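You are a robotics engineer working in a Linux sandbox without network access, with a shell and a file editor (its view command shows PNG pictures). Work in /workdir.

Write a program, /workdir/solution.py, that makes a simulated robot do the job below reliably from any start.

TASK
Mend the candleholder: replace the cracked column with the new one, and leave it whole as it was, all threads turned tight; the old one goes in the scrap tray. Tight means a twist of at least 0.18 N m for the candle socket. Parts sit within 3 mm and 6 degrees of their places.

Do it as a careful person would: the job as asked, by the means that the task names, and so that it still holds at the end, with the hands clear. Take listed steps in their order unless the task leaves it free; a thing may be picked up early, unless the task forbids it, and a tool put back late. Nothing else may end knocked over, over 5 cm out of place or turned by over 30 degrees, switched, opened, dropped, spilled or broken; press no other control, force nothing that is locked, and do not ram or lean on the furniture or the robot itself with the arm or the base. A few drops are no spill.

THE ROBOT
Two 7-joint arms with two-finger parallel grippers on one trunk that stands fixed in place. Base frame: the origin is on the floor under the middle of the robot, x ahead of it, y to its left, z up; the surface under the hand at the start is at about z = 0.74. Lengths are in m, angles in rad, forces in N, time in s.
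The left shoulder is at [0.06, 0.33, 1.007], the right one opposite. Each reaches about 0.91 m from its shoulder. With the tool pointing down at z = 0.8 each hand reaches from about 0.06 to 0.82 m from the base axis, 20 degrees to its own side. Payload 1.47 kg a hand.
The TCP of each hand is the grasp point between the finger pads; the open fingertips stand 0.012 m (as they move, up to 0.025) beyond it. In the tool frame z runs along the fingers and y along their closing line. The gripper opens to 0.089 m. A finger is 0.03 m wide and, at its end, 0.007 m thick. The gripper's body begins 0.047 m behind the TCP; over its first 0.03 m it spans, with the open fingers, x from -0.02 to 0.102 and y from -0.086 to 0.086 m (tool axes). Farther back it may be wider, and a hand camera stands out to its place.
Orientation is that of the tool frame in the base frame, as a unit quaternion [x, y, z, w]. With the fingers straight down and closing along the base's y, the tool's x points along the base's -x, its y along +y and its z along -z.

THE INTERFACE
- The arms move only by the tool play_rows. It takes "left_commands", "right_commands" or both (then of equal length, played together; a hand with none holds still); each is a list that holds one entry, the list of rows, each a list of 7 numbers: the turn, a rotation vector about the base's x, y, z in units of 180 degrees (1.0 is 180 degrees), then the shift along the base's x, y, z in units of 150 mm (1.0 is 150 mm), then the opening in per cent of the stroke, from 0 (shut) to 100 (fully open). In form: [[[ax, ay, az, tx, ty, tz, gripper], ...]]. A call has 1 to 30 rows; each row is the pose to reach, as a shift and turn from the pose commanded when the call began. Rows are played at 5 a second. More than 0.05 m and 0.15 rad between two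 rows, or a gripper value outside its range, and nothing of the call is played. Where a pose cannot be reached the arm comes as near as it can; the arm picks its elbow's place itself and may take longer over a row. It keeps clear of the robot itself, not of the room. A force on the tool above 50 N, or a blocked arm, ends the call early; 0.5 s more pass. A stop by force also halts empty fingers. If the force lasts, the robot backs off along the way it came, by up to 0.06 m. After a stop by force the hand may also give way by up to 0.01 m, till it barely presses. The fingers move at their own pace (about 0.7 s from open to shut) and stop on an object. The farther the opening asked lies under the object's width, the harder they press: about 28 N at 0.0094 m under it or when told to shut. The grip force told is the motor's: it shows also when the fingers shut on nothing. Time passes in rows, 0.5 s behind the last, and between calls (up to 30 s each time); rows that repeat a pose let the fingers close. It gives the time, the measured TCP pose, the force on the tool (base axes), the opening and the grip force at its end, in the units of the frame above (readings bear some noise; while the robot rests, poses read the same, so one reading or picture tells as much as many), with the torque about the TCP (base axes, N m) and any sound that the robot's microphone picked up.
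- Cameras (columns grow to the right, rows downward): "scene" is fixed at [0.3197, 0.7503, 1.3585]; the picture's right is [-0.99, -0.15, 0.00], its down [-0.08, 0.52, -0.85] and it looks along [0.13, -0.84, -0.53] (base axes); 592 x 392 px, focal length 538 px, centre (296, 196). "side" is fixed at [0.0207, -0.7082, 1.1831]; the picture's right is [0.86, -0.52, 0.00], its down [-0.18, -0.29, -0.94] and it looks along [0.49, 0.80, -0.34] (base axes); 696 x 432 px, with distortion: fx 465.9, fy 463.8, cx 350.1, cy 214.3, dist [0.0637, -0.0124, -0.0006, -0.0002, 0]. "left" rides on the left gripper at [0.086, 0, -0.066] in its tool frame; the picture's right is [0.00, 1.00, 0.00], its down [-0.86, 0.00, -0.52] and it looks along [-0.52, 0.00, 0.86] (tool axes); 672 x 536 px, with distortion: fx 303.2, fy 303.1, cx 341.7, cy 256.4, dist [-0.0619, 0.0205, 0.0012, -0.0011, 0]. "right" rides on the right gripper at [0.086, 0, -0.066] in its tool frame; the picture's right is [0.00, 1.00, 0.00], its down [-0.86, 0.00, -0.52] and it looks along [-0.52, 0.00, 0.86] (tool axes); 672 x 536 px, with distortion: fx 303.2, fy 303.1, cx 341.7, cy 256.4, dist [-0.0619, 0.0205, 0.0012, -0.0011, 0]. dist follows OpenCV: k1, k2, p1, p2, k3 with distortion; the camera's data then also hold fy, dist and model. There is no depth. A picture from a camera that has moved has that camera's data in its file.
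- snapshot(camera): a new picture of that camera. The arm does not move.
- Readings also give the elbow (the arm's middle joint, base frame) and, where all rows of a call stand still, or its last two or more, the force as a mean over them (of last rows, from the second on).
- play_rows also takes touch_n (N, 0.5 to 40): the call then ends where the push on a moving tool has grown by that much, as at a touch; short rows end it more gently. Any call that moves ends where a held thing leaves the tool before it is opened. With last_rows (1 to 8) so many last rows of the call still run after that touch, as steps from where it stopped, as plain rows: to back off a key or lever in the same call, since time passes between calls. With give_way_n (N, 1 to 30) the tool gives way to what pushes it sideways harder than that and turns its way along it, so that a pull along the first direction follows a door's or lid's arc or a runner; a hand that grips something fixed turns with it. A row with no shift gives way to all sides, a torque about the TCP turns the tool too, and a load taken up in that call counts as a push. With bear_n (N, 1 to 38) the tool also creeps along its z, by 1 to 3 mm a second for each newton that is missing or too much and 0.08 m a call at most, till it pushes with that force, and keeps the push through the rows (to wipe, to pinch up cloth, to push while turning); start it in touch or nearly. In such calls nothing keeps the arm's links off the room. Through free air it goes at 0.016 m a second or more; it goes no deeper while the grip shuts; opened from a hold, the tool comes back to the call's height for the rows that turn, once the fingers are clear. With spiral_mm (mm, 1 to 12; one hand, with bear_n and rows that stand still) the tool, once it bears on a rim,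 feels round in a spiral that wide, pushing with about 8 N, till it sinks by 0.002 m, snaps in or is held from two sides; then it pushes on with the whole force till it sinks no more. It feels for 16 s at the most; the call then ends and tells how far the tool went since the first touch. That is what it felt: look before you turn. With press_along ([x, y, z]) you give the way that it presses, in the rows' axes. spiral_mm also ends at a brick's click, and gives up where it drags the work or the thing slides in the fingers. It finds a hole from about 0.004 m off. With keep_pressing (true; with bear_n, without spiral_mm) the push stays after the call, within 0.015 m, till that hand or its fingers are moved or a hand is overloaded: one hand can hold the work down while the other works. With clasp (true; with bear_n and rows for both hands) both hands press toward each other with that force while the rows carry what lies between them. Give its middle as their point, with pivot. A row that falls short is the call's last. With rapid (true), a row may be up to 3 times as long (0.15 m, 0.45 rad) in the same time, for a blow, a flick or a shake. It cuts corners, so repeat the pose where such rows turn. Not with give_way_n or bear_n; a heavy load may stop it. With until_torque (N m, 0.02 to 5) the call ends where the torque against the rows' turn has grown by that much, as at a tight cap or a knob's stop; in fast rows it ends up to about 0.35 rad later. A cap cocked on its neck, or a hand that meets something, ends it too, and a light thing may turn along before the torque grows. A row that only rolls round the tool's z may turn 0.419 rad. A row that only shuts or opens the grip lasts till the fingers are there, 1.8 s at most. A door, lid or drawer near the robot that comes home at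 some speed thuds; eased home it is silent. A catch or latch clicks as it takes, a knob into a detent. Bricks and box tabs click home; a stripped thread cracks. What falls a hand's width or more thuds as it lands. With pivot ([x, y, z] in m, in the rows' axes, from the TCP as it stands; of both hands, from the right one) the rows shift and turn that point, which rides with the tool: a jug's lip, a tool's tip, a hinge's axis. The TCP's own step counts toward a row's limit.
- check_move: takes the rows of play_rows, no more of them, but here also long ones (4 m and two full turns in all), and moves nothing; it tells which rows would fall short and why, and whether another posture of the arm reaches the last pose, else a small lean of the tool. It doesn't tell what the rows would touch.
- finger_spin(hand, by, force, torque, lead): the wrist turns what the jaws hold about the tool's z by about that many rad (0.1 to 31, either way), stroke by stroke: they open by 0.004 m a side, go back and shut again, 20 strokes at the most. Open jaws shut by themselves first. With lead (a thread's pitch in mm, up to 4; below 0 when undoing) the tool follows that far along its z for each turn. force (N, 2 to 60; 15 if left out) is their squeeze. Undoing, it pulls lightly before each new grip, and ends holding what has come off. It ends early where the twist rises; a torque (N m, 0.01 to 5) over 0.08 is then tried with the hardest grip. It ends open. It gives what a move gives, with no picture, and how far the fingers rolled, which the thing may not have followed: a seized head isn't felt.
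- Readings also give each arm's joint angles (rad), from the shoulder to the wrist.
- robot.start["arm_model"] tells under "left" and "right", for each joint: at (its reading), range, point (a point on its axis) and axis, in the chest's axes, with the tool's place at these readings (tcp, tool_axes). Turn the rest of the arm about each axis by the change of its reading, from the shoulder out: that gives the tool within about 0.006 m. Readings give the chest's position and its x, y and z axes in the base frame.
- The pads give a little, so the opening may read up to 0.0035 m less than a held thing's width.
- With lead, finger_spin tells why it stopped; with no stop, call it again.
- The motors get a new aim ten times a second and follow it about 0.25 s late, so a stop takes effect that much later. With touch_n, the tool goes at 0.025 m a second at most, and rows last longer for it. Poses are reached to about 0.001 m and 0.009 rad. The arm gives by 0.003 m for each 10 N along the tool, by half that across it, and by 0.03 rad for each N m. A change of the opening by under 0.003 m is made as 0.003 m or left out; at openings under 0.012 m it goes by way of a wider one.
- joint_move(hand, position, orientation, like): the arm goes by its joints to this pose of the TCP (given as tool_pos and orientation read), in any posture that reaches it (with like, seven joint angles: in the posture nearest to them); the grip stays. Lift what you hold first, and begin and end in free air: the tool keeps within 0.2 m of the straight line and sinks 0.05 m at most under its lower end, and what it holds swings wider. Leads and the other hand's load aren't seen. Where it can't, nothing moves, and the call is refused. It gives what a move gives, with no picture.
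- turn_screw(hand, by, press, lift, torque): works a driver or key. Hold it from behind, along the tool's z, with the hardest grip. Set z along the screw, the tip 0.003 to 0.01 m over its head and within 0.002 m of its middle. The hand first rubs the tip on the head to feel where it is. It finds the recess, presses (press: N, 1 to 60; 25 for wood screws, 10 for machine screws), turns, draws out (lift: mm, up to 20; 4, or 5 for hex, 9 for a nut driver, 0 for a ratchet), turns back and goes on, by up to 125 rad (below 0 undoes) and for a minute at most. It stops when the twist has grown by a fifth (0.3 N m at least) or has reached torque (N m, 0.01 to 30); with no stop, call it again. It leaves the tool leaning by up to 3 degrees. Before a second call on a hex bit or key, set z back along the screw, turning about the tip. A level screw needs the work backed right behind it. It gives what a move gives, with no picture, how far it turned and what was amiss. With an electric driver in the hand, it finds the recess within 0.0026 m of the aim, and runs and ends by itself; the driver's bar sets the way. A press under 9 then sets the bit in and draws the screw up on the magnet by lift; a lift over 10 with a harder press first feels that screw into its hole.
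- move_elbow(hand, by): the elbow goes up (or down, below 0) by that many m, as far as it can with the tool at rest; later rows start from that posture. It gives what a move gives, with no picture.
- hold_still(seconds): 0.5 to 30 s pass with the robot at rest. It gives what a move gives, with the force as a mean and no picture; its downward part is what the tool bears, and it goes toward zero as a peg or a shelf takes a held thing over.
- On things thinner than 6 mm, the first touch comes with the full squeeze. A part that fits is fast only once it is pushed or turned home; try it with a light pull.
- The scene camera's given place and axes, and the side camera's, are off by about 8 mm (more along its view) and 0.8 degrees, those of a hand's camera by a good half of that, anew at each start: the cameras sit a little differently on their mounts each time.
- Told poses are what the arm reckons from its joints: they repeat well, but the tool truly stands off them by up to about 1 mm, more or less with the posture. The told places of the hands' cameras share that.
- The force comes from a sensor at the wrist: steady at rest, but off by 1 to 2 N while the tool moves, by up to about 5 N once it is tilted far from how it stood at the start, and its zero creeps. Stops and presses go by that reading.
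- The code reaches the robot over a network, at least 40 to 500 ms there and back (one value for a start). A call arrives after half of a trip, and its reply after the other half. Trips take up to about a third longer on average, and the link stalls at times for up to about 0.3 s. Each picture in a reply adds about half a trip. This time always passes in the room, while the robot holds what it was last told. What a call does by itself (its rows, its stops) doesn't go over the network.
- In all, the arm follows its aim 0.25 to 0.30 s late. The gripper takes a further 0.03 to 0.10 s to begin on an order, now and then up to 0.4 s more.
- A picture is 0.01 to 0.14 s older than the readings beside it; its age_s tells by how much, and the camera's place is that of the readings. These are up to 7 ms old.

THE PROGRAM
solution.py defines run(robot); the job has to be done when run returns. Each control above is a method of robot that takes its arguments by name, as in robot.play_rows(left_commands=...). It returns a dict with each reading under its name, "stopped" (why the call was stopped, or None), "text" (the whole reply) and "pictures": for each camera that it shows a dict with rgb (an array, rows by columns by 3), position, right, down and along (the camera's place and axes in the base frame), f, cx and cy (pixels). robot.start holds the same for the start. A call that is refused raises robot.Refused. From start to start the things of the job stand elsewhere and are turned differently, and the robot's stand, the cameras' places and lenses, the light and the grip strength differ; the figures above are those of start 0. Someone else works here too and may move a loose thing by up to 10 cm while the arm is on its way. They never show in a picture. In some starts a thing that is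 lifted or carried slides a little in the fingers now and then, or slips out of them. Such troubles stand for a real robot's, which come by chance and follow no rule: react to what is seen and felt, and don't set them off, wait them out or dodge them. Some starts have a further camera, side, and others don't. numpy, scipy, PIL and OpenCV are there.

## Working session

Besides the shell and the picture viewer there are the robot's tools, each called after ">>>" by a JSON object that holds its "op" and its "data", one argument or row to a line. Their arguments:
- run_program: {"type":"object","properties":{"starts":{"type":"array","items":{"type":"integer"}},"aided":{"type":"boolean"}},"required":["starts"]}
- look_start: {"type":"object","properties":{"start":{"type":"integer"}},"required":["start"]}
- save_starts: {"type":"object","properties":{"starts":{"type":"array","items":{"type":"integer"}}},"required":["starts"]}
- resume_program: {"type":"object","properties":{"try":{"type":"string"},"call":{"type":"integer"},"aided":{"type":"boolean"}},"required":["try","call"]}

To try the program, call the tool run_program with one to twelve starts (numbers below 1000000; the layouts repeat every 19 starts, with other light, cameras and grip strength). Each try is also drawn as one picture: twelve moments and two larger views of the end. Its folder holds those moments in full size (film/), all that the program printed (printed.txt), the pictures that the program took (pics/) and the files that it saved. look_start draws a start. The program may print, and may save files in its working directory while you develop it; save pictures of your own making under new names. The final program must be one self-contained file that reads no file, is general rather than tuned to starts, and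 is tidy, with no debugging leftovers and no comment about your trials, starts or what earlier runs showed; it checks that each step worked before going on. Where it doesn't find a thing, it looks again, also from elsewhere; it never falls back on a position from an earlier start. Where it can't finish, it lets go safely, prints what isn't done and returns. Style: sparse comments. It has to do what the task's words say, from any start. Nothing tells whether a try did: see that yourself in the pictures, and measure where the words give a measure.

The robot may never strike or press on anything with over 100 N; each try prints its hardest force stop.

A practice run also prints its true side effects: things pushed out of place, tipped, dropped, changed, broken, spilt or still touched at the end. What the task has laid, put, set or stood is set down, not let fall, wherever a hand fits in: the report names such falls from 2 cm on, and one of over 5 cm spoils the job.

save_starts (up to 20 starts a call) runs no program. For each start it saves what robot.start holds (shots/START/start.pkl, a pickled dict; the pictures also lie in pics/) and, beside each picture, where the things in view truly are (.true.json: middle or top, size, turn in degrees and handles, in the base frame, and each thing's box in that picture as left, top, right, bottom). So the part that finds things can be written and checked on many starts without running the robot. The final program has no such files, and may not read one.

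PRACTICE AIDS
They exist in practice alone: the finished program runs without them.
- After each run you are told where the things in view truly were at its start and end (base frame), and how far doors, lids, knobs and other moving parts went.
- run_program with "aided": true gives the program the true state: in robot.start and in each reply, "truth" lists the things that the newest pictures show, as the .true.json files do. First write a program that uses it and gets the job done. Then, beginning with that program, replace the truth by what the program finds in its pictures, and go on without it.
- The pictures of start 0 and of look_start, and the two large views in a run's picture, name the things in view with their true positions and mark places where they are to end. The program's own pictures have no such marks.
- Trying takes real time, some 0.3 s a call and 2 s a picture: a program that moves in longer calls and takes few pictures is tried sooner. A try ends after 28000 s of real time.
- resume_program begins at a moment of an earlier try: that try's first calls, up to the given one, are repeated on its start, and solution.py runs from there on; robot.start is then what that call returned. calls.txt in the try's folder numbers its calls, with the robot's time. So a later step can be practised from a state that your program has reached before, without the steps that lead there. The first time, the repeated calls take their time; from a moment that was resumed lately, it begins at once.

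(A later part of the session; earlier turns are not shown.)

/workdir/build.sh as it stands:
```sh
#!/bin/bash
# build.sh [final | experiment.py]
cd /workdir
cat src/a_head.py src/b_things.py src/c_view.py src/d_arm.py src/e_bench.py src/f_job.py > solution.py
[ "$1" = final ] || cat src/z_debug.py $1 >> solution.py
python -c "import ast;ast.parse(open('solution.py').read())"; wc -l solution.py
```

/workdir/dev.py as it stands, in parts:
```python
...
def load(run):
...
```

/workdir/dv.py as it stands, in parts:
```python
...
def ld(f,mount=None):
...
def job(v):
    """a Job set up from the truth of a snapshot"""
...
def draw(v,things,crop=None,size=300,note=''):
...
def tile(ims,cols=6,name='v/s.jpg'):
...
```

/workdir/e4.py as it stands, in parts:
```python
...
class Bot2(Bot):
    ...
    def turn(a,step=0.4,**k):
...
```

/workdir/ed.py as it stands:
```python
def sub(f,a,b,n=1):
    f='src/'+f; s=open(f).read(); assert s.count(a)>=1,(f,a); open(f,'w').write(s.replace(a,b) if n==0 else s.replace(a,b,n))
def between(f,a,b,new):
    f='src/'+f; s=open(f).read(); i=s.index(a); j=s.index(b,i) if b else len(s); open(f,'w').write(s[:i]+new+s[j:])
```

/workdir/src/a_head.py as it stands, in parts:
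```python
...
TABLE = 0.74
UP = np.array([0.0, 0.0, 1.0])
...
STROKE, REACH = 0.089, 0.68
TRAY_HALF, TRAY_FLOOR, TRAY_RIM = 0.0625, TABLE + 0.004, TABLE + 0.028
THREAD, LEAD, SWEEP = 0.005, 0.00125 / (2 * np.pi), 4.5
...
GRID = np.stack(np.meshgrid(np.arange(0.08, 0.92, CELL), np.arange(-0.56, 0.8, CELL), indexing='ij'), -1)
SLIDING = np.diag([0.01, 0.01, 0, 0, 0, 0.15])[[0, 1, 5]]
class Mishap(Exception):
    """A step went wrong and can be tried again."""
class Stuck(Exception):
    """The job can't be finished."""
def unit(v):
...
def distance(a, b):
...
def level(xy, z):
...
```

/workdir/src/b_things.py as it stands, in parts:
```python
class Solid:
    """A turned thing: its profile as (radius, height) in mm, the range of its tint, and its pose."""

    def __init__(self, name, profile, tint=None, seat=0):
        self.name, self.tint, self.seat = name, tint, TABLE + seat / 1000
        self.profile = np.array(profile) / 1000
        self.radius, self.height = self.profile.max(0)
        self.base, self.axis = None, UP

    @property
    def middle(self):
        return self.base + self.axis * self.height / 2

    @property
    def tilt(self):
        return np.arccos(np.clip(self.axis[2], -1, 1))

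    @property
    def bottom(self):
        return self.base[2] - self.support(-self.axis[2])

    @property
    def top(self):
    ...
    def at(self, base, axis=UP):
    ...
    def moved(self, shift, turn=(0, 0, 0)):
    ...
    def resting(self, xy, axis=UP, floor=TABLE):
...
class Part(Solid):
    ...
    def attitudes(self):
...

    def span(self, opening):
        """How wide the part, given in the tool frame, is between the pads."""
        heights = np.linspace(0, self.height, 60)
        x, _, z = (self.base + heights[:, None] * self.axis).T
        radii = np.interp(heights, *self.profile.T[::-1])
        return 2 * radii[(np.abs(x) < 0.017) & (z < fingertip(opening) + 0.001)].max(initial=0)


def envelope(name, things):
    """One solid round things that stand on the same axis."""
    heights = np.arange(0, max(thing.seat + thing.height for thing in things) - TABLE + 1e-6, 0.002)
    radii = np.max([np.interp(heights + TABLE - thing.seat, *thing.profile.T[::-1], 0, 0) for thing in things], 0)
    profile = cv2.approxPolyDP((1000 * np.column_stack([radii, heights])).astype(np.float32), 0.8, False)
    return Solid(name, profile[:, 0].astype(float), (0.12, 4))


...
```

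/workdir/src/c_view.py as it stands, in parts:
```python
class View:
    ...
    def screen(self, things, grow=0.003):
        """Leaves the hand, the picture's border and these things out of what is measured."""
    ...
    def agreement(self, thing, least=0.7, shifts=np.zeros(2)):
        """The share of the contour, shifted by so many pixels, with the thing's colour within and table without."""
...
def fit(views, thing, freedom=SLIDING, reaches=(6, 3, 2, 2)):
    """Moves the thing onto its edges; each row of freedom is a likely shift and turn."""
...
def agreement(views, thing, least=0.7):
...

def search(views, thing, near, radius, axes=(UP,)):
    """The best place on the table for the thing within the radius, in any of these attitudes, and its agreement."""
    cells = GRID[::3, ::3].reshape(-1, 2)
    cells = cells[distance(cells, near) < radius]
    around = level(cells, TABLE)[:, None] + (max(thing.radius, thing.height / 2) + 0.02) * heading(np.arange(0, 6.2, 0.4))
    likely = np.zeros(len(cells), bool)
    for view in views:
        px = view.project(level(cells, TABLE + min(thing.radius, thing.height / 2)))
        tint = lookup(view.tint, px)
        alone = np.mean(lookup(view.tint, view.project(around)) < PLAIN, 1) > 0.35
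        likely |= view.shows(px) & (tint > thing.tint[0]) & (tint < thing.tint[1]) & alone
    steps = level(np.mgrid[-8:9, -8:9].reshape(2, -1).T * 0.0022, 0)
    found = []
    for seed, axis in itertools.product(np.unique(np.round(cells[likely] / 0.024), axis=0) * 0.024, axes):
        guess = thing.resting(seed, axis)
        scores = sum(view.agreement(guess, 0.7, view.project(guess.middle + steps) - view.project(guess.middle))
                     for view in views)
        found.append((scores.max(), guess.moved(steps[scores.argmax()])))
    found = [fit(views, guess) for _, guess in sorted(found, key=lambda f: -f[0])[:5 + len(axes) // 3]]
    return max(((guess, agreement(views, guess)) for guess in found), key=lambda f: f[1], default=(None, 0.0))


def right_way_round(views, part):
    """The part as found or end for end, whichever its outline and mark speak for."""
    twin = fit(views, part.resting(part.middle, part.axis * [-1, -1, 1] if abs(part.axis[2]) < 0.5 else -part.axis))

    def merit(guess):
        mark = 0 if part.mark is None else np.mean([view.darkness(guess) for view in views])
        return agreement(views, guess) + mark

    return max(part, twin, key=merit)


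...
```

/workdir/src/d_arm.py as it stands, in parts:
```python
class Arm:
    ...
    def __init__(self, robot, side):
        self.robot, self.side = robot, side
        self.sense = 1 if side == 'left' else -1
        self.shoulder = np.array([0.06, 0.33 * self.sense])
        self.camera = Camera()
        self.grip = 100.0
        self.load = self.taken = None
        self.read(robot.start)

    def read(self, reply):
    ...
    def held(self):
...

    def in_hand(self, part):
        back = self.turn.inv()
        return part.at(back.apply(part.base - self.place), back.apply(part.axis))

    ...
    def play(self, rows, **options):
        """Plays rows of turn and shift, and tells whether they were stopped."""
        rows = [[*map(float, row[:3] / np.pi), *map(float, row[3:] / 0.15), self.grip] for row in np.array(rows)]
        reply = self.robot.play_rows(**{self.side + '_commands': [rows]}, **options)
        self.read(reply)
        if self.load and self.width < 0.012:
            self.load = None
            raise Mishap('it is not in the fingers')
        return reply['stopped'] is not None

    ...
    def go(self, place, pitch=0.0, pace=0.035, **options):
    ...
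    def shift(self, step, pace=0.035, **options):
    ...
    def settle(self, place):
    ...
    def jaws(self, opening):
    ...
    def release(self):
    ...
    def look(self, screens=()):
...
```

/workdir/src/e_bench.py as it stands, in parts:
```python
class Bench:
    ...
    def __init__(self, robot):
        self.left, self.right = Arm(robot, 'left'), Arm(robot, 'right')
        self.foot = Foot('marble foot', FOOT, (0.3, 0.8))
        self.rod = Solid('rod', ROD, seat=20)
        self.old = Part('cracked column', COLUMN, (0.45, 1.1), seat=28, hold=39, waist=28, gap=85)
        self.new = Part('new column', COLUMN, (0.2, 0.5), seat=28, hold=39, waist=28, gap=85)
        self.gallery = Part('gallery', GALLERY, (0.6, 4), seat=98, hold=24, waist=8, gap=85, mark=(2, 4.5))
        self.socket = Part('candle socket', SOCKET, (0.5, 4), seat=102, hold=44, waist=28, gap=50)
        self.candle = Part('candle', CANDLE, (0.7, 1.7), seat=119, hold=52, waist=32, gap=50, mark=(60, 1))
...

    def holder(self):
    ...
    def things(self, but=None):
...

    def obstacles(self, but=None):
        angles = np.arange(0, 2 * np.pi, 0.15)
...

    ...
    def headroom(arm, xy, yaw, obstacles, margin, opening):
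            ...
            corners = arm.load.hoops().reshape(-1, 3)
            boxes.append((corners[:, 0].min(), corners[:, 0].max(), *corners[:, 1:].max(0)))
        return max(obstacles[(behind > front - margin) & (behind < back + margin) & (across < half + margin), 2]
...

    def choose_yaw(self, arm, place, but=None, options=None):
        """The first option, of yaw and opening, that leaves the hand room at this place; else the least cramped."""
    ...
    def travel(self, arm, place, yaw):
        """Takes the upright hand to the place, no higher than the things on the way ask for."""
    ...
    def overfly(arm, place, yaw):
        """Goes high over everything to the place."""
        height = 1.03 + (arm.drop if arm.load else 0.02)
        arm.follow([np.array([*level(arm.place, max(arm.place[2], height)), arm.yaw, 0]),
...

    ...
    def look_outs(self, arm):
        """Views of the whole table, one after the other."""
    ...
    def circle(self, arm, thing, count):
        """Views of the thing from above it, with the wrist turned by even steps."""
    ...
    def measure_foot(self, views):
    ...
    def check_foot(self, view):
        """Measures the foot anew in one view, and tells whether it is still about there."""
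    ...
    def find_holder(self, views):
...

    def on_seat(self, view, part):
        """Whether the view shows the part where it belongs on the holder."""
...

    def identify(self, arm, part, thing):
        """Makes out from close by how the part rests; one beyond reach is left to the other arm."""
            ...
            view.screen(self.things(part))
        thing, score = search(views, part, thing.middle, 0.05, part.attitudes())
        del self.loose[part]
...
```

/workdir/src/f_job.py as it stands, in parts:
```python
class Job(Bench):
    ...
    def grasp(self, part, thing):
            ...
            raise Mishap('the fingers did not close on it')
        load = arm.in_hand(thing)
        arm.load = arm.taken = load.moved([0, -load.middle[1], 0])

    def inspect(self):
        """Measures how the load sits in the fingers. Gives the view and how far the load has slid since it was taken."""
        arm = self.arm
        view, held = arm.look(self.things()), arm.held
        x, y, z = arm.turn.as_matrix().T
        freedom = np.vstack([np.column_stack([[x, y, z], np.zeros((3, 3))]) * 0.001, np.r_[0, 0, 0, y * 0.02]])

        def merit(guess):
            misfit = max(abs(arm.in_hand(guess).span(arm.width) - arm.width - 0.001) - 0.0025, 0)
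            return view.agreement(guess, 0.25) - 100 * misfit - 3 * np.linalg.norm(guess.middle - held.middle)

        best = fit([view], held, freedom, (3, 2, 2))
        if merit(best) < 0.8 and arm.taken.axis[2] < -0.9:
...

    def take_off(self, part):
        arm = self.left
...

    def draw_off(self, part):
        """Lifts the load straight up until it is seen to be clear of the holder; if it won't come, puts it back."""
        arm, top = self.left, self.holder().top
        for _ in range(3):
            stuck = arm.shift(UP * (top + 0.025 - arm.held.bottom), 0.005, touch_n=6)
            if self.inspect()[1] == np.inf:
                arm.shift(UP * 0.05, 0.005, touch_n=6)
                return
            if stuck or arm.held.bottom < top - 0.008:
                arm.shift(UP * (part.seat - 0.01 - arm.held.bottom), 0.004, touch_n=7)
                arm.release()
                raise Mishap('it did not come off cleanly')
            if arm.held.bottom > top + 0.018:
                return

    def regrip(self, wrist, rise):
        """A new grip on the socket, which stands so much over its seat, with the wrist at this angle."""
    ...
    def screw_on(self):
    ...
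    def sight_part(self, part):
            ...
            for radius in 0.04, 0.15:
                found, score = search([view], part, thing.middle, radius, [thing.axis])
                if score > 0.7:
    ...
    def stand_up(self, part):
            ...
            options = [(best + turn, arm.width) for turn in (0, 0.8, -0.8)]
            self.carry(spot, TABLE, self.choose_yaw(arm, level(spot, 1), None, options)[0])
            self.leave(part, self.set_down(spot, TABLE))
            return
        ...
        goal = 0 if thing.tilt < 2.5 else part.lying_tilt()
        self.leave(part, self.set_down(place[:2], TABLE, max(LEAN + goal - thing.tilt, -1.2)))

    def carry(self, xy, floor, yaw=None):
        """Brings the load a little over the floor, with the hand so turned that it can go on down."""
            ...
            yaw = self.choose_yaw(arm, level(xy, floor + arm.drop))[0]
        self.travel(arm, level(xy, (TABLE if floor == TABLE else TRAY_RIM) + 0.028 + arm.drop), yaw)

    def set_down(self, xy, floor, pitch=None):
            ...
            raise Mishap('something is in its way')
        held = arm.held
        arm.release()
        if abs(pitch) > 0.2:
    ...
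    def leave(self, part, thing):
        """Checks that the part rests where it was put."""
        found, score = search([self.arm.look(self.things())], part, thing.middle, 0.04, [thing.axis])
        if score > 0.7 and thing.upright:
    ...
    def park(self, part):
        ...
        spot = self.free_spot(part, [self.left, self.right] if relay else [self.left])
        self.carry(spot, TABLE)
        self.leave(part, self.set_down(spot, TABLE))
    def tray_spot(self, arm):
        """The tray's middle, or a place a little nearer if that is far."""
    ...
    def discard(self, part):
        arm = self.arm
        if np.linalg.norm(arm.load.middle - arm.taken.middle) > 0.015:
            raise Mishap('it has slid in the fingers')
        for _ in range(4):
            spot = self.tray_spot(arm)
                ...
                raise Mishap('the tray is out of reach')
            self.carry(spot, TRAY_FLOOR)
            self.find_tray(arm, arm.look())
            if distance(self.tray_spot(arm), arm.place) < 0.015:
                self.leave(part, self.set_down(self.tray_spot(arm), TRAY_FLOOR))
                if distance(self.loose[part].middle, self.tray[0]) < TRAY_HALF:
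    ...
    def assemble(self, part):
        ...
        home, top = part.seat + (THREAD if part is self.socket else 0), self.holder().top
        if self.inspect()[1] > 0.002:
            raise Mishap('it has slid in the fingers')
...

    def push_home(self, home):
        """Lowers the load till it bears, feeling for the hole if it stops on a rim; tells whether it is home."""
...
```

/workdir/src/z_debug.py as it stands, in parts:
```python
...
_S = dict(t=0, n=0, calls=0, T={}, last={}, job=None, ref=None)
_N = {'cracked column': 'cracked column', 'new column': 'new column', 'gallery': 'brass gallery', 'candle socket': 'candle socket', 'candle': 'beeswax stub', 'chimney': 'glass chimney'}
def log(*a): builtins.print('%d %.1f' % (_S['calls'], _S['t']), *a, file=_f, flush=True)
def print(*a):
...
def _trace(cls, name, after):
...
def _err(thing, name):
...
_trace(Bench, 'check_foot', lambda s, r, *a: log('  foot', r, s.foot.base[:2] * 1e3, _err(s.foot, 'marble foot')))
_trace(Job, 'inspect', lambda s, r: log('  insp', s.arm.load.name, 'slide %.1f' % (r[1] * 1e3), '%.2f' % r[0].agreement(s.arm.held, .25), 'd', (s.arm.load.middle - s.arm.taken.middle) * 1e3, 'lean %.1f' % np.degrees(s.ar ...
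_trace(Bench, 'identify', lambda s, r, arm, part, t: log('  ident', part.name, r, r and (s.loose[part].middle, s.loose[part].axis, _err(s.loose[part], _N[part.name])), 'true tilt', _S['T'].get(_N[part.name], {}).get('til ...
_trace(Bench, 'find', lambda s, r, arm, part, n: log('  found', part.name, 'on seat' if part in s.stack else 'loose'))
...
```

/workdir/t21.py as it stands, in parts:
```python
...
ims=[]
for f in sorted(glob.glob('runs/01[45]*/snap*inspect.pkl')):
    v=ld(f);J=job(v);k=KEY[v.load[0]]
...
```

```bash
cd /workdir; python - <<'E'
exec(open('ed.py').read())
sub('e_bench.py',"COLUMN, (0.45, 1.1)","COLUMN, (0.45, 1.6)")
sub('d_arm.py',"""    def in_hand(self""","""    @property
    def hang(self):
        \"\"\"The drop to allow for, as the load may slide.\"\"\"
        return max(self.drop, self.load.height + 0.005)

    def in_hand(self""")
sub('d_arm.py',"self.load = self.taken = None","self.load = None")
sub('e_bench.py',"corners[:, 0].max(), *corners[:, 1:].max(0)))","corners[:, 0].max(), corners[:, 1].max(), arm.hang))")
sub('e_bench.py',"(arm.drop if arm.load else 0.02)","(arm.hang if arm.load else 0.02)")
between('b_things.py',"    def span(self","\ndef envelope","")
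between('e_bench.py',"    def on_seat","    def identify",'''    def on_seat(self, part):
        """Looks from two sides whether the part is where it belongs on the holder, and if so counts it in."""
        self.stack.append(part)
        views = self.circle(self.left, self.holder(), 2)
        if not self.measure_foot(views):
            self.find_holder(views)
            views = self.circle(self.left, self.holder(), 2)
            self.measure_foot(views)
        self.stack.pop()
        for view in views:
            view.screen(self.things())
        seated = [part.at(level(self.foot.base, part.seat + rise)) for rise in (0, THREAD)]
        if max(agreement(views, fit(views, guess, 0.1 * SLIDING), 0.2) for guess in seated) > 0.6:
            self.stack.append(part)
        return part in self.stack

    def find(self, arm, part, near):
        """Looks for a part that is not where it was: back on the holder, or anywhere on the table."""
        def nearby():
            for yaw in 0.5 * np.pi, 1.5 * np.pi, np.pi:
                self.overfly(arm, level(near + unit(arm.shoulder - near) * max(distance(near, arm.shoulder) - 0.55, 0), 0), yaw)
                yield arm.look()

        arm.go(level(arm.place, max(arm.place[2], 1.0)), arm.pitch)
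        arm.jaws(STROKE)
        if arm is self.left and distance(near, self.foot.base) < 0.04 and self.on_seat(part):
            return
        for view in itertools.chain(nearby(), self.look_outs(arm)):
            view.screen(self.things())
            thing, score = search([view], part, near, 0.7, part.attitudes())
            if score > 0.7 and self.identify(arm, part, thing):
                return
        raise Stuck(f'the {part.name} is not to be seen')

''')
between('f_job.py',"        load = arm.in_hand(thing)","    def take_off",'''        load = arm.in_hand(thing)
        arm.load = load.moved([0, -load.middle[1], 0])

    def inspect(self):
        """Measures how the load sits in the fingers, and tells whether that is as it was taken."""
        arm = self.arm
        view, axes = arm.look(self.things()), arm.turn.as_matrix().T
        freedom = np.vstack([np.hstack([0.001 * axes, 0 * axes]), np.r_[0, 0, 0, 0.02 * axes[1]]])
        found = fit([view], arm.held, freedom, (3, 2, 2))
        if view.agreement(found, 0.25) < 0.45 or np.linalg.norm(found.base - arm.held.base) > 0.003:
            return False
        arm.load = arm.in_hand(found)
        return True

''')
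between('f_job.py',"    def draw_off","    def regrip",'''    def draw_off(self, part):
        """Lifts the load straight up, clear of the holder; if it won't come, puts it back."""
        arm, top = self.left, self.holder().top
        for _ in range(3):
            if not arm.shift(UP * (top + 0.022 + arm.hang - arm.place[2]), 0.005, touch_n=6):
                return
            if arm.held.bottom < top:
                break
        arm.shift(UP * (part.seat - 0.01 - arm.held.bottom), 0.004, touch_n=7)
        arm.release()
        raise Mishap('it did not come off cleanly')

''')
between('f_job.py',"        self.travel(arm, level(xy, (TABLE if","        held = arm.held\n",'''        self.travel(arm, level(xy, (TABLE if floor == TABLE else TRAY_RIM) + 0.024 + arm.hang), yaw)

    def set_down(self, xy, floor, pitch=0.0):
        """Sets the load on the floor by touch and lets go; gives it as it should rest there."""
        arm = self.arm
        if pitch:
            arm.go(arm.place, pitch)
            arm.go(arm.place + level(xy - arm.held.middle[:2], 0), pitch)
        if not arm.shift(UP * (floor - 0.02 - arm.held.bottom), 0.004, touch_n=3):
            raise Mishap('it did not touch down')
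        if arm.held.bottom > floor + 0.01 and self.inspect():
            self.room[distance(GRID, xy) < 0.1] = 0
            arm.shift(UP * 0.03)
            raise Mishap('something is in its way')
''')
sub('f_job.py',"""        if np.linalg.norm(arm.load.middle - arm.taken.middle) > 0.015:
            raise Mishap('it has slid in the fingers')
""","")
between('f_job.py',"        if self.inspect()[1] > 0.002:","    def push_home",'''        if not self.inspect():
            raise Mishap('it has slid in the fingers')
        for _ in range(4):
            yaw = self.choose_yaw(arm, level(self.foot.base, home + arm.drop), self.foot)[0]
            self.travel(arm, level(self.foot.base, top + 0.022 + arm.hang), yaw)
            view = arm.look()
            if self.check_foot(view):
                break
            self.find_holder([view])
        else:
            raise Mishap('the candleholder is not where it was')
        start = arm.place + level(self.foot.base, top + 0.004) - arm.held.base
        arm.settle(level(start, arm.place[2]))
        if not arm.go(start, pace=0.005, touch_n=5):
            arm.settle(start)
        if not self.push_home(home):
            self.draw_off(part)
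            raise Mishap('it does not go home')
        arm.load = None
        self.stack.append(part)
        if part is self.socket:
            self.screw_on()
        arm.release()

''')
between('z_debug.py',"_trace(Job, 'inspect'","_trace(Bench, 'identify'","""_trace(Job, 'inspect', lambda s, r: log('  insp', s.arm.load.name, r, s.arm.load.base * 1e3, 'lean %.1f' % np.degrees(s.arm.load.axis[0]), 'err', _err(s.arm.held, _N[s.arm.load.name]), _S['n'] - 1))
""")
E
./build.sh; python t23.py | tail -4
cat > t24.py <<'E'
exec(open('dv.py').read())
order=['chimney','candle','socket','gallery','old']
for r in sorted(glob.glob('runs/01[45]*')):
    fs=sorted(glob.glob(r+'/snap*sight_holder-circle.pkl')); out=[]
    for i in range(0,len(fs)-1,2):
        vs=[ld(f) for f in fs[i:i+2]]; J=job(vs[0]); part=J.stack[-1]; row=[]
        k=[n for n in order if getattr(J,n) is part]
        if not k: continue
        def score(part):
            for v in vs: v.screen(J.things())
            return max(agreement(vs,fit(vs,part.at(level(J.foot.base,part.seat+rise)),0.1*SLIDING),0.2) for rise in (0,THREAD))
        j=order.index(k[0]); neg=score(getattr(J,order[j-1])) if j else 0
        J.stack.pop(); out.append('%s %.2f/%.2f'%(k[0],score(part),neg))
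    print(r,out)
E
python t24.py
```

```text
1232 solution.py
runs/015_start1 [0.62 0.84 0.77 0.85 0.85 0.9 ] [0.97]
runs/015_start4 [] []
runs/015_start7 [0.62 0.83 0.79 0.85] [0.94]
runs/015_start9 [0.87] [0.95]
runs/014_start2 []
runs/014_start8 []
runs/014_start9 []
runs/015_start1 ['chimney 0.95/0.00', 'candle 1.00/0.14', 'socket 0.94/0.01', 'gallery 1.00/0.03', 'old 0.98/0.02']
runs/015_start4 ['chimney 0.89/0.00', 'candle 0.70/0.15', 'socket 0.95/0.02', 'gallery 0.97/0.03', 'old 0.99/0.02']
runs/015_start7 ['chimney 0.99/0.00', 'candle 1.00/0.16', 'socket 0.83/0.01', 'gallery 0.99/0.01', 'old 0.97/0.05']
runs/015_start9 ['chimney 0.95/0.00', 'candle 1.00/0.12', 'socket 0.80/0.00', 'gallery 1.00/0.00', 'old 0.95/0.01']
```

```bash
cd /workdir; sed -i 's/for guess in seated) > 0.6/for guess in seated) > 0.5/' src/e_bench.py; cat > t25.py <<'E'
exec(open('dv.py').read())
ims=[]
for f in ['runs/015_start1/snap_041*','runs/015_start7/snap_050*']:
    v=ld(f);J=job(v);v.screen(J.things(J.old)); t,s=search([v],J.old,J.loose[J.old].base,.04); tr=fit([v],J.loose[J.old])
    print(s,v.agreement(tr),t.base-tr.base)
    ims.append(draw(v,[t,tr],size=400))
    v.rgb=np.dstack([np.clip(v.tint*200+40,0,255).astype(np.uint8)]*3); ims.append(draw(v,[t,tr],size=400))
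tile(ims,4)
E
python t25.py
```

```text
0.6211065431920494 0.8673090120641197 [ 0.  0. -0.]
0.6169374977670065 0.9609276907784599 [ 0. -0. -0.]
```

View /workdir/v/s.jpg

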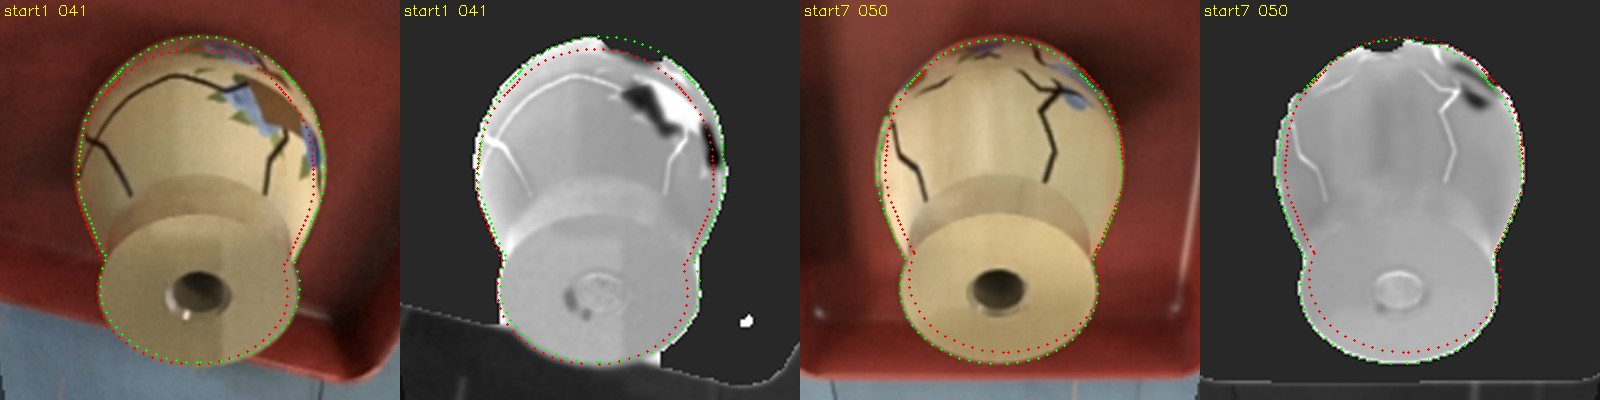

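```bash
cd /workdir; python - <<'E'
exec(open('ed.py').read())
sub('c_view.py','''def search(views, thing, near, radius, axes=(UP,)):
    """The best place on the table for''','''def search(views, thing, near, radius, axes=(UP,), floor=TABLE):
    """The best place on the floor for''')
sub('c_view.py',"guess = thing.resting(seed, axis)","guess = thing.resting(seed, axis, floor)")
sub('c_view.py',"""    twin = fit(views, part.resting(part.middle, part.axis * [-1, -1, 1] if abs(part.axis[2]) < 0.5 else -part.axis))
""","""    axis = part.axis * [-1, -1, 1] if abs(part.axis[2]) < 0.5 else -part.axis
    twin = fit(views, part.resting(part.middle, axis, part.bottom))
""")
sub('e_bench.py',"    def obstacles(self","""    def floor(self, xy):
        return TRAY_FLOOR if distance(xy, self.tray[0]) < TRAY_HALF else TABLE

    def obstacles(self""")
sub('e_bench.py',"thing.middle, 0.05, part.attitudes())","thing.middle, 0.05, part.attitudes(), self.floor(thing.middle))")
sub('f_job.py',"thing.middle, radius, [thing.axis])","thing.middle, radius, [thing.axis], thing.bottom)")
sub('f_job.py',"thing.middle, 0.04, [thing.axis])","thing.middle, 0.04, [thing.axis], thing.bottom)")
sub('f_job.py',"self.carry(spot, TABLE, self.choose","self.carry(spot, self.choose")
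sub('f_job.py',"self.set_down(spot, TABLE)","self.set_down(spot)",0)
sub('f_job.py',"self.set_down(place[:2], TABLE, ","self.set_down(place[:2], ")
sub('f_job.py',"self.carry(spot, TABLE)","self.carry(spot)")
sub('f_job.py',"self.carry(spot, TRAY_FLOOR)","self.carry(spot)")
sub('f_job.py',"self.set_down(self.tray_spot(arm), TRAY_FLOOR)","self.set_down(self.tray_spot(arm))")
sub('f_job.py',"def carry(self, xy, floor, yaw=None):","def carry(self, xy, yaw=None):")
sub('f_job.py',"""        arm = self.arm
        if yaw is None:""","""        arm, floor = self.arm, self.floor(xy)
        if yaw is None:""")
sub('f_job.py',"def set_down(self, xy, floor, pitch=0.0):","def set_down(self, xy, pitch=0.0):")
sub('f_job.py',"""        arm = self.arm
        if pitch:
            arm.go(arm.place, pitch)
            arm.go(arm.place + level(xy - arm.held.middle[:2], 0), pitch)
""","""        arm, floor = self.arm, self.floor(xy)
        if pitch:
            arm.go(arm.place, pitch)
        if distance(xy, arm.held.middle) > 0.006:
            arm.go(arm.place + level(xy - arm.held.middle[:2], 0), pitch)
""")
E
./build.sh; cat > lg.sh <<'E'
#!/bin/bash
# lg.sh RUN : events of all starts of a run
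for d in runs/$1_*; do echo "== $d $(tail -1 $d/printed.txt)"; grep -E 'SLID|PRINT|MOVED|TEXT|POSTURE|ident|found|REFUSED|Error|insp \S+( \S+)? False|foot False' $d/log.txt | grep -v -E "MOVED candle socket.*'unscrew'|is mended" | sed -e "s/; the commanded pose is now the measured one//" -e "s/'//g" -e 's/  */ /g' | cut -c1-${2:-190}; done
E
chmod +x lg.sh
```

```text
1237 solution.py
```

>>> {"op": "run_program", "data": {
  "starts": [20,23,26,28,29,30,31,32,33,34],
  "aided": true
}}

```text
start 20: the program ran to its end; ended at 565 s after 311 calls; force stops 0; side effects: none; picture: runs/016_start20/film.png
truly, at the start (base frame, m): marble foot middle [0.326, 0.03, 0.796], turned -56.0 degrees; new column middle [0.317, -0.222, 0.775], turned -170.0 degrees; brass gallery middle [0.326, 0.03, 0.846], turned -56.0 degrees; beeswax stub middle [0.326, 0.03, 0.889], turned -56.0 degrees; glass chimney middle [0.326, 0.03, 0.902], turned -56.0 degrees; candle socket middle [0.326, 0.03, 0.862], turned -56.0 degrees; cracked column middle [0.326, 0.03, 0.803], turned -56.0 degrees; lamp scrap top [0.504, -0.07, 0.744], turned -18.0 degrees; scrap tray middle [0.504, -0.07, 0.754], turned -18.0 degrees
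truly, at the end (base frame, m): marble foot middle [0.332, 0.025, 0.796], turned -55.0 degrees; new column middle [0.332, 0.025, 0.803], turned -173.0 degrees; brass gallery middle [0.332, 0.025, 0.846], turned -55.0 degrees; beeswax stub middle [0.332, 0.025, 0.889], turned -57.0 degrees; glass chimney middle [0.331, 0.025, 0.902], turned -72.0 degrees; candle socket middle [0.332, 0.025, 0.862], turned 175.0 degrees; cracked column middle [0.504, -0.072, 0.779], turned -45.0 degrees; lamp scrap top [0.504, -0.07, 0.744], turned -18.0 degrees
The candle socket took a twist of 0.41 N m.
The candleholder is mended.
t 565.0 calls 311 pics 59 cpu 18

start 23: the program ran to its end; ended at 557 s after 270 calls; force stops 0; side effects: none; picture: runs/016_start23/film.png
truly, at the start (base frame, m): marble foot middle [0.386, 0.154, 0.796], turned -168.0 degrees; new column middle [0.47, 0.026, 0.775], turned -154.0 degrees; brass gallery middle [0.386, 0.154, 0.846], turned -168.0 degrees; beeswax stub middle [0.386, 0.154, 0.889], turned -168.0 degrees; glass chimney middle [0.386, 0.154, 0.902], turned -168.0 degrees; candle socket middle [0.386, 0.154, 0.862], turned -168.0 degrees; cracked column middle [0.386, 0.154, 0.803], turned -168.0 degrees; lamp scrap top [0.38, -0.17, 0.744], turned -90.0 degrees; scrap tray middle [0.38, -0.17, 0.754], turned -90.0 degrees; leaflet middle [0.685, 0.14, 0.873], turned -107.0 degrees
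truly, at the end (base frame, m): marble foot middle [0.378, 0.147, 0.796], turned -156.0 degrees; new column middle [0.47, 0.026, 0.775], turned -154.0 degrees; brass gallery middle [0.479, 0.4, 0.748], turned -146.0 degrees; beeswax stub middle [0.241, 0.066, 0.77], turned -168.0 degrees; glass chimney middle [0.352, 0.323, 0.8], turned -168.0 degrees; candle socket middle [0.495, 0.271, 0.76], turned 61.0 degrees; cracked column middle [0.378, 0.147, 0.803], turned -156.0 degrees; lamp scrap top [0.38, -0.17, 0.744], turned -90.0 degrees
Trouble with the cracked column: the candleholder is not where it was.
Trouble with the cracked column: the candleholder is not where it was.
Trouble with the cracked column: the candleholder is not where it was.
Trouble with the cracked column: the candleholder is not where it was.
Trouble with the cracked column: the candleholder is not where it was.
Trouble with the cracked column: the candleholder is not where it was.
Trouble with the cracked column: the candleholder is not where it was.
Trouble with the cracked column: the candleholder is not where it was.
Trouble with the cracked column: the candleholder is not where it was.
Trouble with the cracked column: the candleholder is not where it was.
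Trouble with the cracked column: the candleholder is not where it was.
Trouble with the cracked column: the candleholder is not where it was.
Trouble with the cracked column: the candleholder is not where it was.
Trouble with the cracked column: the candleholder is not where it was.
Trouble with the cracked column: the candleholder is not where it was.
Trouble with the cracked column: the candleholder is not where it was.
Stopped: too many mishaps with the cracked column. Not done: put the cracked column in the tray; fit the new column; fit the gallery; fit the candle socket; fit the candle; fit the chimney
t 557.3 calls 270 pics 59 cpu 36

start 26: the program ran to its end; ended at 595 s after 312 calls; force stops 0; side effects: none; picture: runs/016_start26/film.png
truly, at the start (base frame, m): marble foot middle [0.505, 0.253, 0.796], turned -77.0 degrees; new column middle [0.59, -0.052, 0.775], turned 115.0 degrees; brass gallery middle [0.505, 0.253, 0.846], turned -77.0 degrees; beeswax stub middle [0.505, 0.253, 0.889], turned -77.0 degrees; glass chimney middle [0.505, 0.253, 0.902], turned -77.0 degrees; candle socket middle [0.505, 0.253, 0.862], turned -77.0 degrees; cracked column middle [0.505, 0.253, 0.803], turned -77.0 degrees; lamp scrap top [0.53, -0.22, 0.744], turned -90.0 degrees; scrap tray middle [0.53, -0.22, 0.754], turned -90.0 degrees
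truly, at the end (base frame, m): marble foot middle [0.505, 0.253, 0.796], turned -74.0 degrees; new column middle [0.506, 0.253, 0.803], turned 117.0 degrees; brass gallery middle [0.505, 0.252, 0.846], turned -73.0 degrees; beeswax stub middle [0.505, 0.252, 0.889], turned -77.0 degrees; glass chimney middle [0.506, 0.253, 0.902], turned -77.0 degrees; candle socket middle [0.505, 0.253, 0.862], turned 109.0 degrees; cracked column middle [0.528, -0.216, 0.779], turned -76.0 degrees
The candle socket took a twist of 0.34 N m.
The candleholder is mended.
t 594.3 calls 312 pics 66 cpu 18

start 28: the program ran to its end; ended at 535 s after 315 calls; force stops 0; side effects: none; picture: runs/016_start28/film.png
truly, at the start (base frame, m): marble foot middle [0.517, 0.265, 0.796], turned -85.0 degrees; new column middle [0.297, 0.14, 0.775], turned -10.0 degrees; brass gallery middle [0.517, 0.265, 0.846], turned -85.0 degrees; beeswax stub middle [0.517, 0.265, 0.889], turned -85.0 degrees; glass chimney middle [0.517, 0.265, 0.902], turned -85.0 degrees; candle socket middle [0.517, 0.265, 0.862], turned -85.0 degrees; cracked column middle [0.517, 0.265, 0.803], turned -85.0 degrees; lamp scrap top [0.374, -0.063, 0.744], turned 71.0 degrees; scrap tray middle [0.374, -0.063, 0.754], turned 71.0 degrees
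truly, at the end (base frame, m): marble foot middle [0.519, 0.264, 0.796], turned 168.0 degrees; new column middle [0.519, 0.264, 0.803], turned -13.0 degrees; brass gallery middle [0.519, 0.263, 0.846], turned 162.0 degrees; beeswax stub middle [0.519, 0.264, 0.889], turned -85.0 degrees; glass chimney middle [0.519, 0.264, 0.902], turned -85.0 degrees; candle socket middle [0.519, 0.264, 0.862], turned -71.0 degrees; cracked column middle [0.372, -0.068, 0.779], turned 164.0 degrees; lamp scrap top [0.374, -0.063, 0.744], turned 71.0 degrees
The candle socket took a twist of 0.31 N m.
The candleholder is mended.
t 534.9 calls 315 pics 60 cpu 17

start 29: the program ran to its end; ended at 592 s after 285 calls; force stops 0; side effects: none; picture: runs/016_start29/film.png
truly, at the start (base frame, m): marble foot middle [0.559, 0.351, 0.796], turned -122.0 degrees; new column middle [0.554, 0.167, 0.775], turned 120.0 degrees; brass gallery middle [0.559, 0.351, 0.846], turned -122.0 degrees; beeswax stub middle [0.559, 0.351, 0.889], turned -122.0 degrees; glass chimney middle [0.559, 0.351, 0.902], turned -122.0 degrees; candle socket middle [0.559, 0.351, 0.862], turned -122.0 degrees; cracked column middle [0.559, 0.351, 0.803], turned -122.0 degrees; lamp scrap top [0.458, -0.006, 0.744], turned 37.0 degrees; scrap tray middle [0.458, -0.006, 0.754], turned 37.0 degrees
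truly, at the end (base frame, m): marble foot middle [0.56, 0.35, 0.796], turned -123.0 degrees; new column middle [0.561, 0.35, 0.803], turned 120.0 degrees; brass gallery middle [0.56, 0.35, 0.846], turned -123.0 degrees; beeswax stub middle [0.56, 0.35, 0.889], turned -123.0 degrees; glass chimney middle [0.562, 0.35, 0.902], turned -122.0 degrees; candle socket middle [0.56, 0.35, 0.862], turned 114.0 degrees; cracked column middle [0.456, -0.008, 0.779], turned -122.0 degrees; lamp scrap top [0.458, -0.006, 0.744], turned 37.0 degrees
The candle socket took a twist of 0.30 N m.
The candleholder is mended.
t 592.1 calls 285 pics 58 cpu 17

start 30: the program ran to its end; ended at 660 s after 373 calls; force stops 0; side effects: none; picture: runs/016_start30/film.png
truly, at the start (base frame, m): marble foot middle [0.517, 0.031, 0.796], turned -102.0 degrees; new column middle [0.399, -0.057, 0.775], turned -121.0 degrees; brass gallery middle [0.517, 0.031, 0.846], turned -102.0 degrees; beeswax stub middle [0.517, 0.031, 0.889], turned -102.0 degrees; glass chimney middle [0.517, 0.031, 0.902], turned -102.0 degrees; candle socket middle [0.517, 0.031, 0.862], turned -102.0 degrees; cracked column middle [0.517, 0.031, 0.803], turned -102.0 degrees; lamp scrap top [0.43, -0.27, 0.744], turned -90.0 degrees; scrap tray middle [0.43, -0.27, 0.754], turned -90.0 degrees
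truly, at the end (base frame, m): marble foot middle [0.518, 0.031, 0.796], turned -101.0 degrees; new column middle [0.518, 0.031, 0.803], turned -107.0 degrees; brass gallery middle [0.517, 0.031, 0.846], turned -101.0 degrees; beeswax stub middle [0.518, 0.031, 0.889], turned -102.0 degrees; glass chimney middle [0.518, 0.032, 0.902], turned -102.0 degrees; candle socket middle [0.518, 0.031, 0.862], turned 56.0 degrees; cracked column middle [0.433, -0.264, 0.779], turned -88.0 degrees; lamp scrap top [0.43, -0.27, 0.744], turned -90.0 degrees; scrap tray middle [0.43, -0.27, 0.754], turned -90.0 degrees
Trouble with the cracked column: the tray is out of reach.
Trouble with the cracked column: it is not where it was.
Trouble with the cracked column: it is not where it was.
Trouble with the candle socket: it is not where it was.
The candle socket took a twist of 0.33 N m.
The candleholder is mended.
t 660.1 calls 373 pics 84 cpu 34

start 31: the program ran to its end; ended at 660 s after 349 calls; force stops 0; side effects: none; picture: runs/016_start31/film.png
truly, at the start (base frame, m): marble foot middle [0.38, 0.071, 0.796], turned -101.0 degrees; new column middle [0.495, 0.193, 0.775], turned 73.0 degrees; brass gallery middle [0.38, 0.071, 0.846], turned -101.0 degrees; beeswax stub middle [0.38, 0.071, 0.889], turned -101.0 degrees; glass chimney middle [0.38, 0.071, 0.902], turned -101.0 degrees; candle socket middle [0.38, 0.071, 0.862], turned -101.0 degrees; cracked column middle [0.38, 0.071, 0.803], turned -101.0 degrees; lamp scrap top [0.38, -0.22, 0.744], turned -90.0 degrees; leaflet middle [0.686, 0.15, 0.873], turned -80.0 degrees; scrap tray middle [0.38, -0.22, 0.754], turned -90.0 degrees
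truly, at the end (base frame, m): marble foot middle [0.381, 0.071, 0.796], turned -95.0 degrees; new column middle [0.38, 0.071, 0.803], turned 110.0 degrees; brass gallery middle [0.381, 0.071, 0.846], turned -96.0 degrees; beeswax stub middle [0.381, 0.071, 0.889], turned -101.0 degrees; glass chimney middle [0.381, 0.07, 0.902], turned -67.0 degrees; candle socket middle [0.381, 0.071, 0.862], turned 113.0 degrees; cracked column middle [0.377, -0.228, 0.779], turned -101.0 degrees; lamp scrap top [0.38, -0.22, 0.744], turned -90.0 degrees; scrap tray middle [0.38, -0.22, 0.754], turned -90.0 degrees
The candle socket took a twist of 0.46 N m.
Trouble with the chimney: it is not where it was.
The candleholder is mended.
t 659.9 calls 349 pics 71 cpu 52

start 32: the program ran to its end; ended at 261 s after 145 calls; force stops 0; side effects: none; picture: runs/016_start32/film.png
truly, at the start (base frame, m): marble foot middle [0.435, 0.159, 0.796], turned -134.0 degrees; new column middle [0.588, 0.26, 0.775], turned 143.0 degrees; brass gallery middle [0.435, 0.159, 0.846], turned -134.0 degrees; beeswax stub middle [0.435, 0.159, 0.889], turned -134.0 degrees; glass chimney middle [0.435, 0.159, 0.902], turned -134.0 degrees; candle socket middle [0.435, 0.159, 0.862], turned -134.0 degrees; cracked column middle [0.435, 0.159, 0.803], turned -134.0 degrees; lamp scrap top [0.492, -0.027, 0.744], turned 124.0 degrees; scrap tray middle [0.492, -0.027, 0.754], turned 124.0 degrees
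truly, at the end (base frame, m): marble foot middle [0.433, 0.157, 0.796], turned -134.0 degrees; new column middle [0.588, 0.26, 0.775], turned 143.0 degrees; brass gallery middle [0.432, 0.156, 0.846], turned -134.0 degrees; beeswax stub middle [0.608, 0.114, 0.77], turned -134.0 degrees; glass chimney middle [0.369, 0.322, 0.8], turned -134.0 degrees; candle socket middle [0.433, 0.157, 0.867], turned -136.0 degrees; cracked column middle [0.432, 0.156, 0.803], turned -135.0 degrees; lamp scrap top [0.492, -0.027, 0.744], turned 124.0 degrees
Stopped: the candle socket does not come off. Not done: take off the candle socket; take off the gallery; put the cracked column in the tray; fit the new column; fit the gallery; fit the candle socket; fit the candle; fit the chimney
t 261.0 calls 145 pics 26 cpu 11

start 33: the program ran to its end; ended at 256 s after 132 calls; force stops 0; side effects: none; picture: runs/016_start33/film.png
truly, at the start (base frame, m): marble foot middle [0.323, 0.094, 0.796], turned -27.0 degrees; new column middle [0.355, -0.097, 0.775], turned 12.0 degrees; brass gallery middle [0.323, 0.094, 0.846], turned -27.0 degrees; beeswax stub middle [0.323, 0.094, 0.889], turned -27.0 degrees; glass chimney middle [0.323, 0.094, 0.902], turned -27.0 degrees; candle socket middle [0.323, 0.094, 0.862], turned -27.0 degrees; cracked column middle [0.323, 0.094, 0.803], turned -27.0 degrees; lamp scrap top [0.38, -0.27, 0.744], turned -90.0 degrees; scrap tray middle [0.38, -0.27, 0.754], turned -90.0 degrees
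truly, at the end (base frame, m): marble foot middle [0.326, 0.094, 0.796], turned -23.0 degrees; new column middle [0.355, -0.097, 0.775], turned 12.0 degrees; brass gallery middle [0.326, 0.094, 0.846], turned -23.0 degrees; beeswax stub middle [0.416, 0.239, 0.77], turned -57.0 degrees; glass chimney middle [0.496, 0.095, 0.8], turned -28.0 degrees; candle socket middle [0.332, 0.098, 0.867], turned 79.0 degrees; cracked column middle [0.326, 0.094, 0.803], turned -23.0 degrees; lamp scrap top [0.38, -0.27, 0.744], turned -90.0 degrees; scrap tray middle [0.38, -0.27, 0.754], turned -90.0 degrees
Trouble with the candle socket: it is not in the fingers.
Stopped: the candle socket is not to be seen. Not done: take off the candle socket; take off the gallery; put the cracked column in the tray; fit the new column; fit the gallery; fit the candle socket; fit the candle; fit the chimney
t 255.8 calls 132 pics 32 cpu 17

start 34: the program ran to its end; ended at 639 s after 362 calls; force stops 0; side effects: none; picture: runs/016_start34/film.png
truly, at the start (base frame, m): marble foot middle [0.448, 0.167, 0.796], turned -124.0 degrees; new column middle [0.263, 0.035, 0.775], turned -98.0 degrees; brass gallery middle [0.448, 0.167, 0.846], turned -124.0 degrees; beeswax stub middle [0.448, 0.167, 0.889], turned -124.0 degrees; glass chimney middle [0.448, 0.167, 0.902], turned -124.0 degrees; candle socket middle [0.448, 0.167, 0.862], turned -124.0 degrees; cracked column middle [0.448, 0.167, 0.803], turned -124.0 degrees; lamp scrap top [0.38, -0.17, 0.744], turned -90.0 degrees; scrap tray middle [0.38, -0.17, 0.754], turned -90.0 degrees
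truly, at the end (base frame, m): marble foot middle [0.449, 0.167, 0.796], turned -124.0 degrees; new column middle [0.449, 0.168, 0.803], turned -98.0 degrees; brass gallery middle [0.448, 0.167, 0.846], turned -123.0 degrees; beeswax stub middle [0.449, 0.167, 0.889], turned -125.0 degrees; glass chimney middle [0.448, 0.168, 0.902], turned -104.0 degrees; candle socket middle [0.449, 0.167, 0.862], turned 132.0 degrees; cracked column middle [0.38, -0.176, 0.779], turned -125.0 degrees; lamp scrap top [0.38, -0.17, 0.744], turned -90.0 degrees
The candle socket took a twist of 0.37 N m.
Trouble with the chimney: it is not in the fingers.
The candleholder is mended.
t 639.0 calls 362 pics 73 cpu 43
```

```bash
cd /workdir; ./lg.sh 016 170 | awk '!/Trouble with the cracked column: the candleholder|foot False/ || n++<4' | head -120
```

```text
== runs/016_start20 t 565.0 calls 311 pics 59 cpu 18
195 368.9 MOVED candle socket [0.241, -0.111, 0.76] -> [0.313, -0.09, 0.76] -158.0 tilt 0 hand [0.2398, -0.1117, 0.8247] [fetch, pick, sight_part, travel]
259 477.2 PRINT The candle socket took a twist of 0.41 N m.
278 508.5 SLID beeswax stub [ 0.8 0.1 23.7] tilt 0 w 0.0212 z 0.9657 [assemble, settle, go]
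286 521.5 TEXT [the left tool went since the first touch: [0.0001, 0.0003, -0.0186], stopped in row 5 (left hand): it sank and bears again, or is held from two sides] [as
== runs/016_start23 t 557.3 calls 270 pics 59 cpu 36
24 60.9 SLID glass chimney [-2.4 0.4 42.3] tilt 1 w 0.0502 z 0.8883 [park, carry, travel]
67 135.2 MOVED marble foot [0.384, 0.153, 0.797] -> [0.382, 0.15, 0.797] -162.0 tilt 1 hand [0.384, 0.1506, 0.8894] [fetch, take_off, unscrew, roll]
67 135.2 MOVED brass gallery [0.385, 0.153, 0.846] -> [0.383, 0.15, 0.847] -162.0 tilt 1 hand [0.384, 0.1506, 0.8894] [fetch, take_off, unscrew, roll]
67 135.2 MOVED cracked column [0.384, 0.153, 0.803] -> [0.382, 0.15, 0.803] -162.0 tilt 1 hand [0.384, 0.1506, 0.8894] [fetch, take_off, unscrew, roll]
101 195.6 SLID candle socket [-1.1 1.2 24.7] tilt 0 w 0.0293 z 0.8747 [park, carry, travel]
134 256.3 PRINT Trouble with the cracked column: the candleholder is not where it was.
143 275.2 PRINT Trouble with the cracked column: the candleholder is not where it was.
152 294.1 PRINT Trouble with the cracked column: the candleholder is not where it was.
161 313.1 PRINT Trouble with the cracked column: the candleholder is not where it was.
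269 553.7 PRINT Stopped: too many mishaps with the cracked column. Not done: put the cracked column in the tray; fit the new column; fit the gallery; fit the candle socke
== runs/016_start26 t 594.3 calls 312 pics 66 cpu 18
268 516.5 PRINT The candle socket took a twist of 0.34 N m.
288 551.4 SLID beeswax stub [ 0.5 0.1 21. ] tilt 1 w 0.0211 z 0.938 [assemble, settle, go]
== runs/016_start28 t 534.9 calls 315 pics 60 cpu 17
276 473.8 PRINT The candle socket took a twist of 0.31 N m.
== runs/016_start29 t 592.1 calls 285 pics 58 cpu 17
246 516.7 PRINT The candle socket took a twist of 0.30 N m.
265 551.5 TEXT [the left tool went since the first touch: [-0.0004, 0.0001, -0.019], stopped in row 5 (left hand): it sank and bears again, or is held from two sides] [as
== runs/016_start30 t 660.1 calls 373 pics 84 cpu 34
44 90.8 SLID beeswax stub [-0.2 -0. 25.4] tilt 0 w 0.0207 z 0.8254 [park, carry, travel]
142 263.3 PRINT Trouble with the cracked column: the tray is out of reach.
166 308.3 PRINT Trouble with the cracked column: it is not where it was.
177 326.2 ident cracked column True (array([0.27, 0.19, 0.78]), array([0., 0., 1.]), array([ 1.5, -0.6, 0. ])) true tilt 0 42
177 326.2 found cracked column loose
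184 343.3 PRINT Trouble with the cracked column: it is not where it was.
195 361.0 ident cracked column True (array([0.27, 0.19, 0.78]), array([0., 0., 1.]), array([ 1.2, -0.6, 0. ])) true tilt 0 48
195 361.0 found cracked column loose
262 483.8 MOVED candle socket [0.304, 0.063, 0.76] -> [0.264, 0.149, 0.76] 99.0 tilt 0 hand [0.3037, 0.0637, 0.8248] [fetch, pick, sight_part, travel]
263 483.8 PRINT Trouble with the candle socket: it is not where it was.
274 499.9 ident candle socket True (array([0.26, 0.15, 0.76]), array([0., 0., 1.]), array([-0.6, 0.1, 0. ])) true tilt 0 65
274 499.9 found candle socket loose
337 602.8 PRINT The candle socket took a twist of 0.33 N m.
== runs/016_start31 t 659.9 calls 349 pics 71 cpu 52
128 247.0 MOVED glass chimney [0.353, 0.24, 0.8] -> [0.324, 0.251, 0.77] -115.0 tilt 97 hand [0.3795, 0.0698, 0.8969] [fetch, take_off, sight_holder, circle, travel]
257 465.5 PRINT The candle socket took a twist of 0.46 N m.
277 495.1 PRINT Trouble with the chimney: it is not where it was.
288 531.9 ident chimney True (array([0.32, 0.25, 0.77]), array([ 0.91, -0.39, -0.12]), array([-1.7, 0.2, 0.5])) true tilt 97 58
288 531.9 found chimney loose
311 578.7 ident chimney True (array([0.48, 0.48, 0.77]), array([ 0.94, 0.31, -0.12]), array([-1. , -0.7, 0.5])) true tilt 97 64
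319 606.6 SLID glass chimney [-34.5 -1.1 22.1] tilt 0 w 0.0503 z 0.8995 [fetch, stand_up, set_down, go]
== runs/016_start32 t 261.0 calls 145 pics 26 cpu 11
141 249.5 PRINT Stopped: the candle socket does not come off. Not done: take off the candle socket; take off the gallery; put the cracked column in the tray; fit the new 
142 250.8 MOVED candle socket [0.432, 0.156, 0.871] -> [0.433, 0.157, 0.867] -136.0 tilt 0 hand [0.431, 0.156, 0.8948] [finish, release, jaws]
== runs/016_start33 t 255.8 calls 132 pics 32 cpu 17
107 204.0 TEXT [stopped in row 6 (left hand): the held thing left the tool] [fetch, take_off, draw_off, shift]
107 204.0 PRINT Trouble with the candle socket: it is not in the fingers.
131 253.3 PRINT Stopped: the candle socket is not to be seen. Not done: take off the candle socket; take off the gallery; put the cracked column in the tray; fit the new 
== runs/016_start34 t 639.0 calls 362 pics 73 cpu 43
257 440.9 PRINT The candle socket took a twist of 0.37 N m.
291 486.9 SLID glass chimney [ -41.6 -138.3 235.5] tilt 96 w 0.0 z 1.0059 [assemble, travel]
291 486.9 TEXT [heard: thud, stopped in row 6 (left hand): the held thing left the tool] [assemble, travel]
291 486.9 PRINT Trouble with the chimney: it is not in the fingers.
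302 518.4 ident chimney True (array([0.57, 0.32, 0.77]), array([ 0.99, 0.03, -0.12]), array([-0.4, 1. , 0.5])) true tilt 97 60
302 518.4 found chimney loose
325 563.9 ident chimney True (array([0.5 , 0.45, 0.77]), array([ 0.95, 0.28, -0.12]), array([-0.6, -0.1, 0.5])) true tilt 97 66
333 589.3 SLID glass chimney [-36.1 0.6 21.2] tilt 1 w 0.05 z 0.8997 [fetch, stand_up, set_down, go]
```

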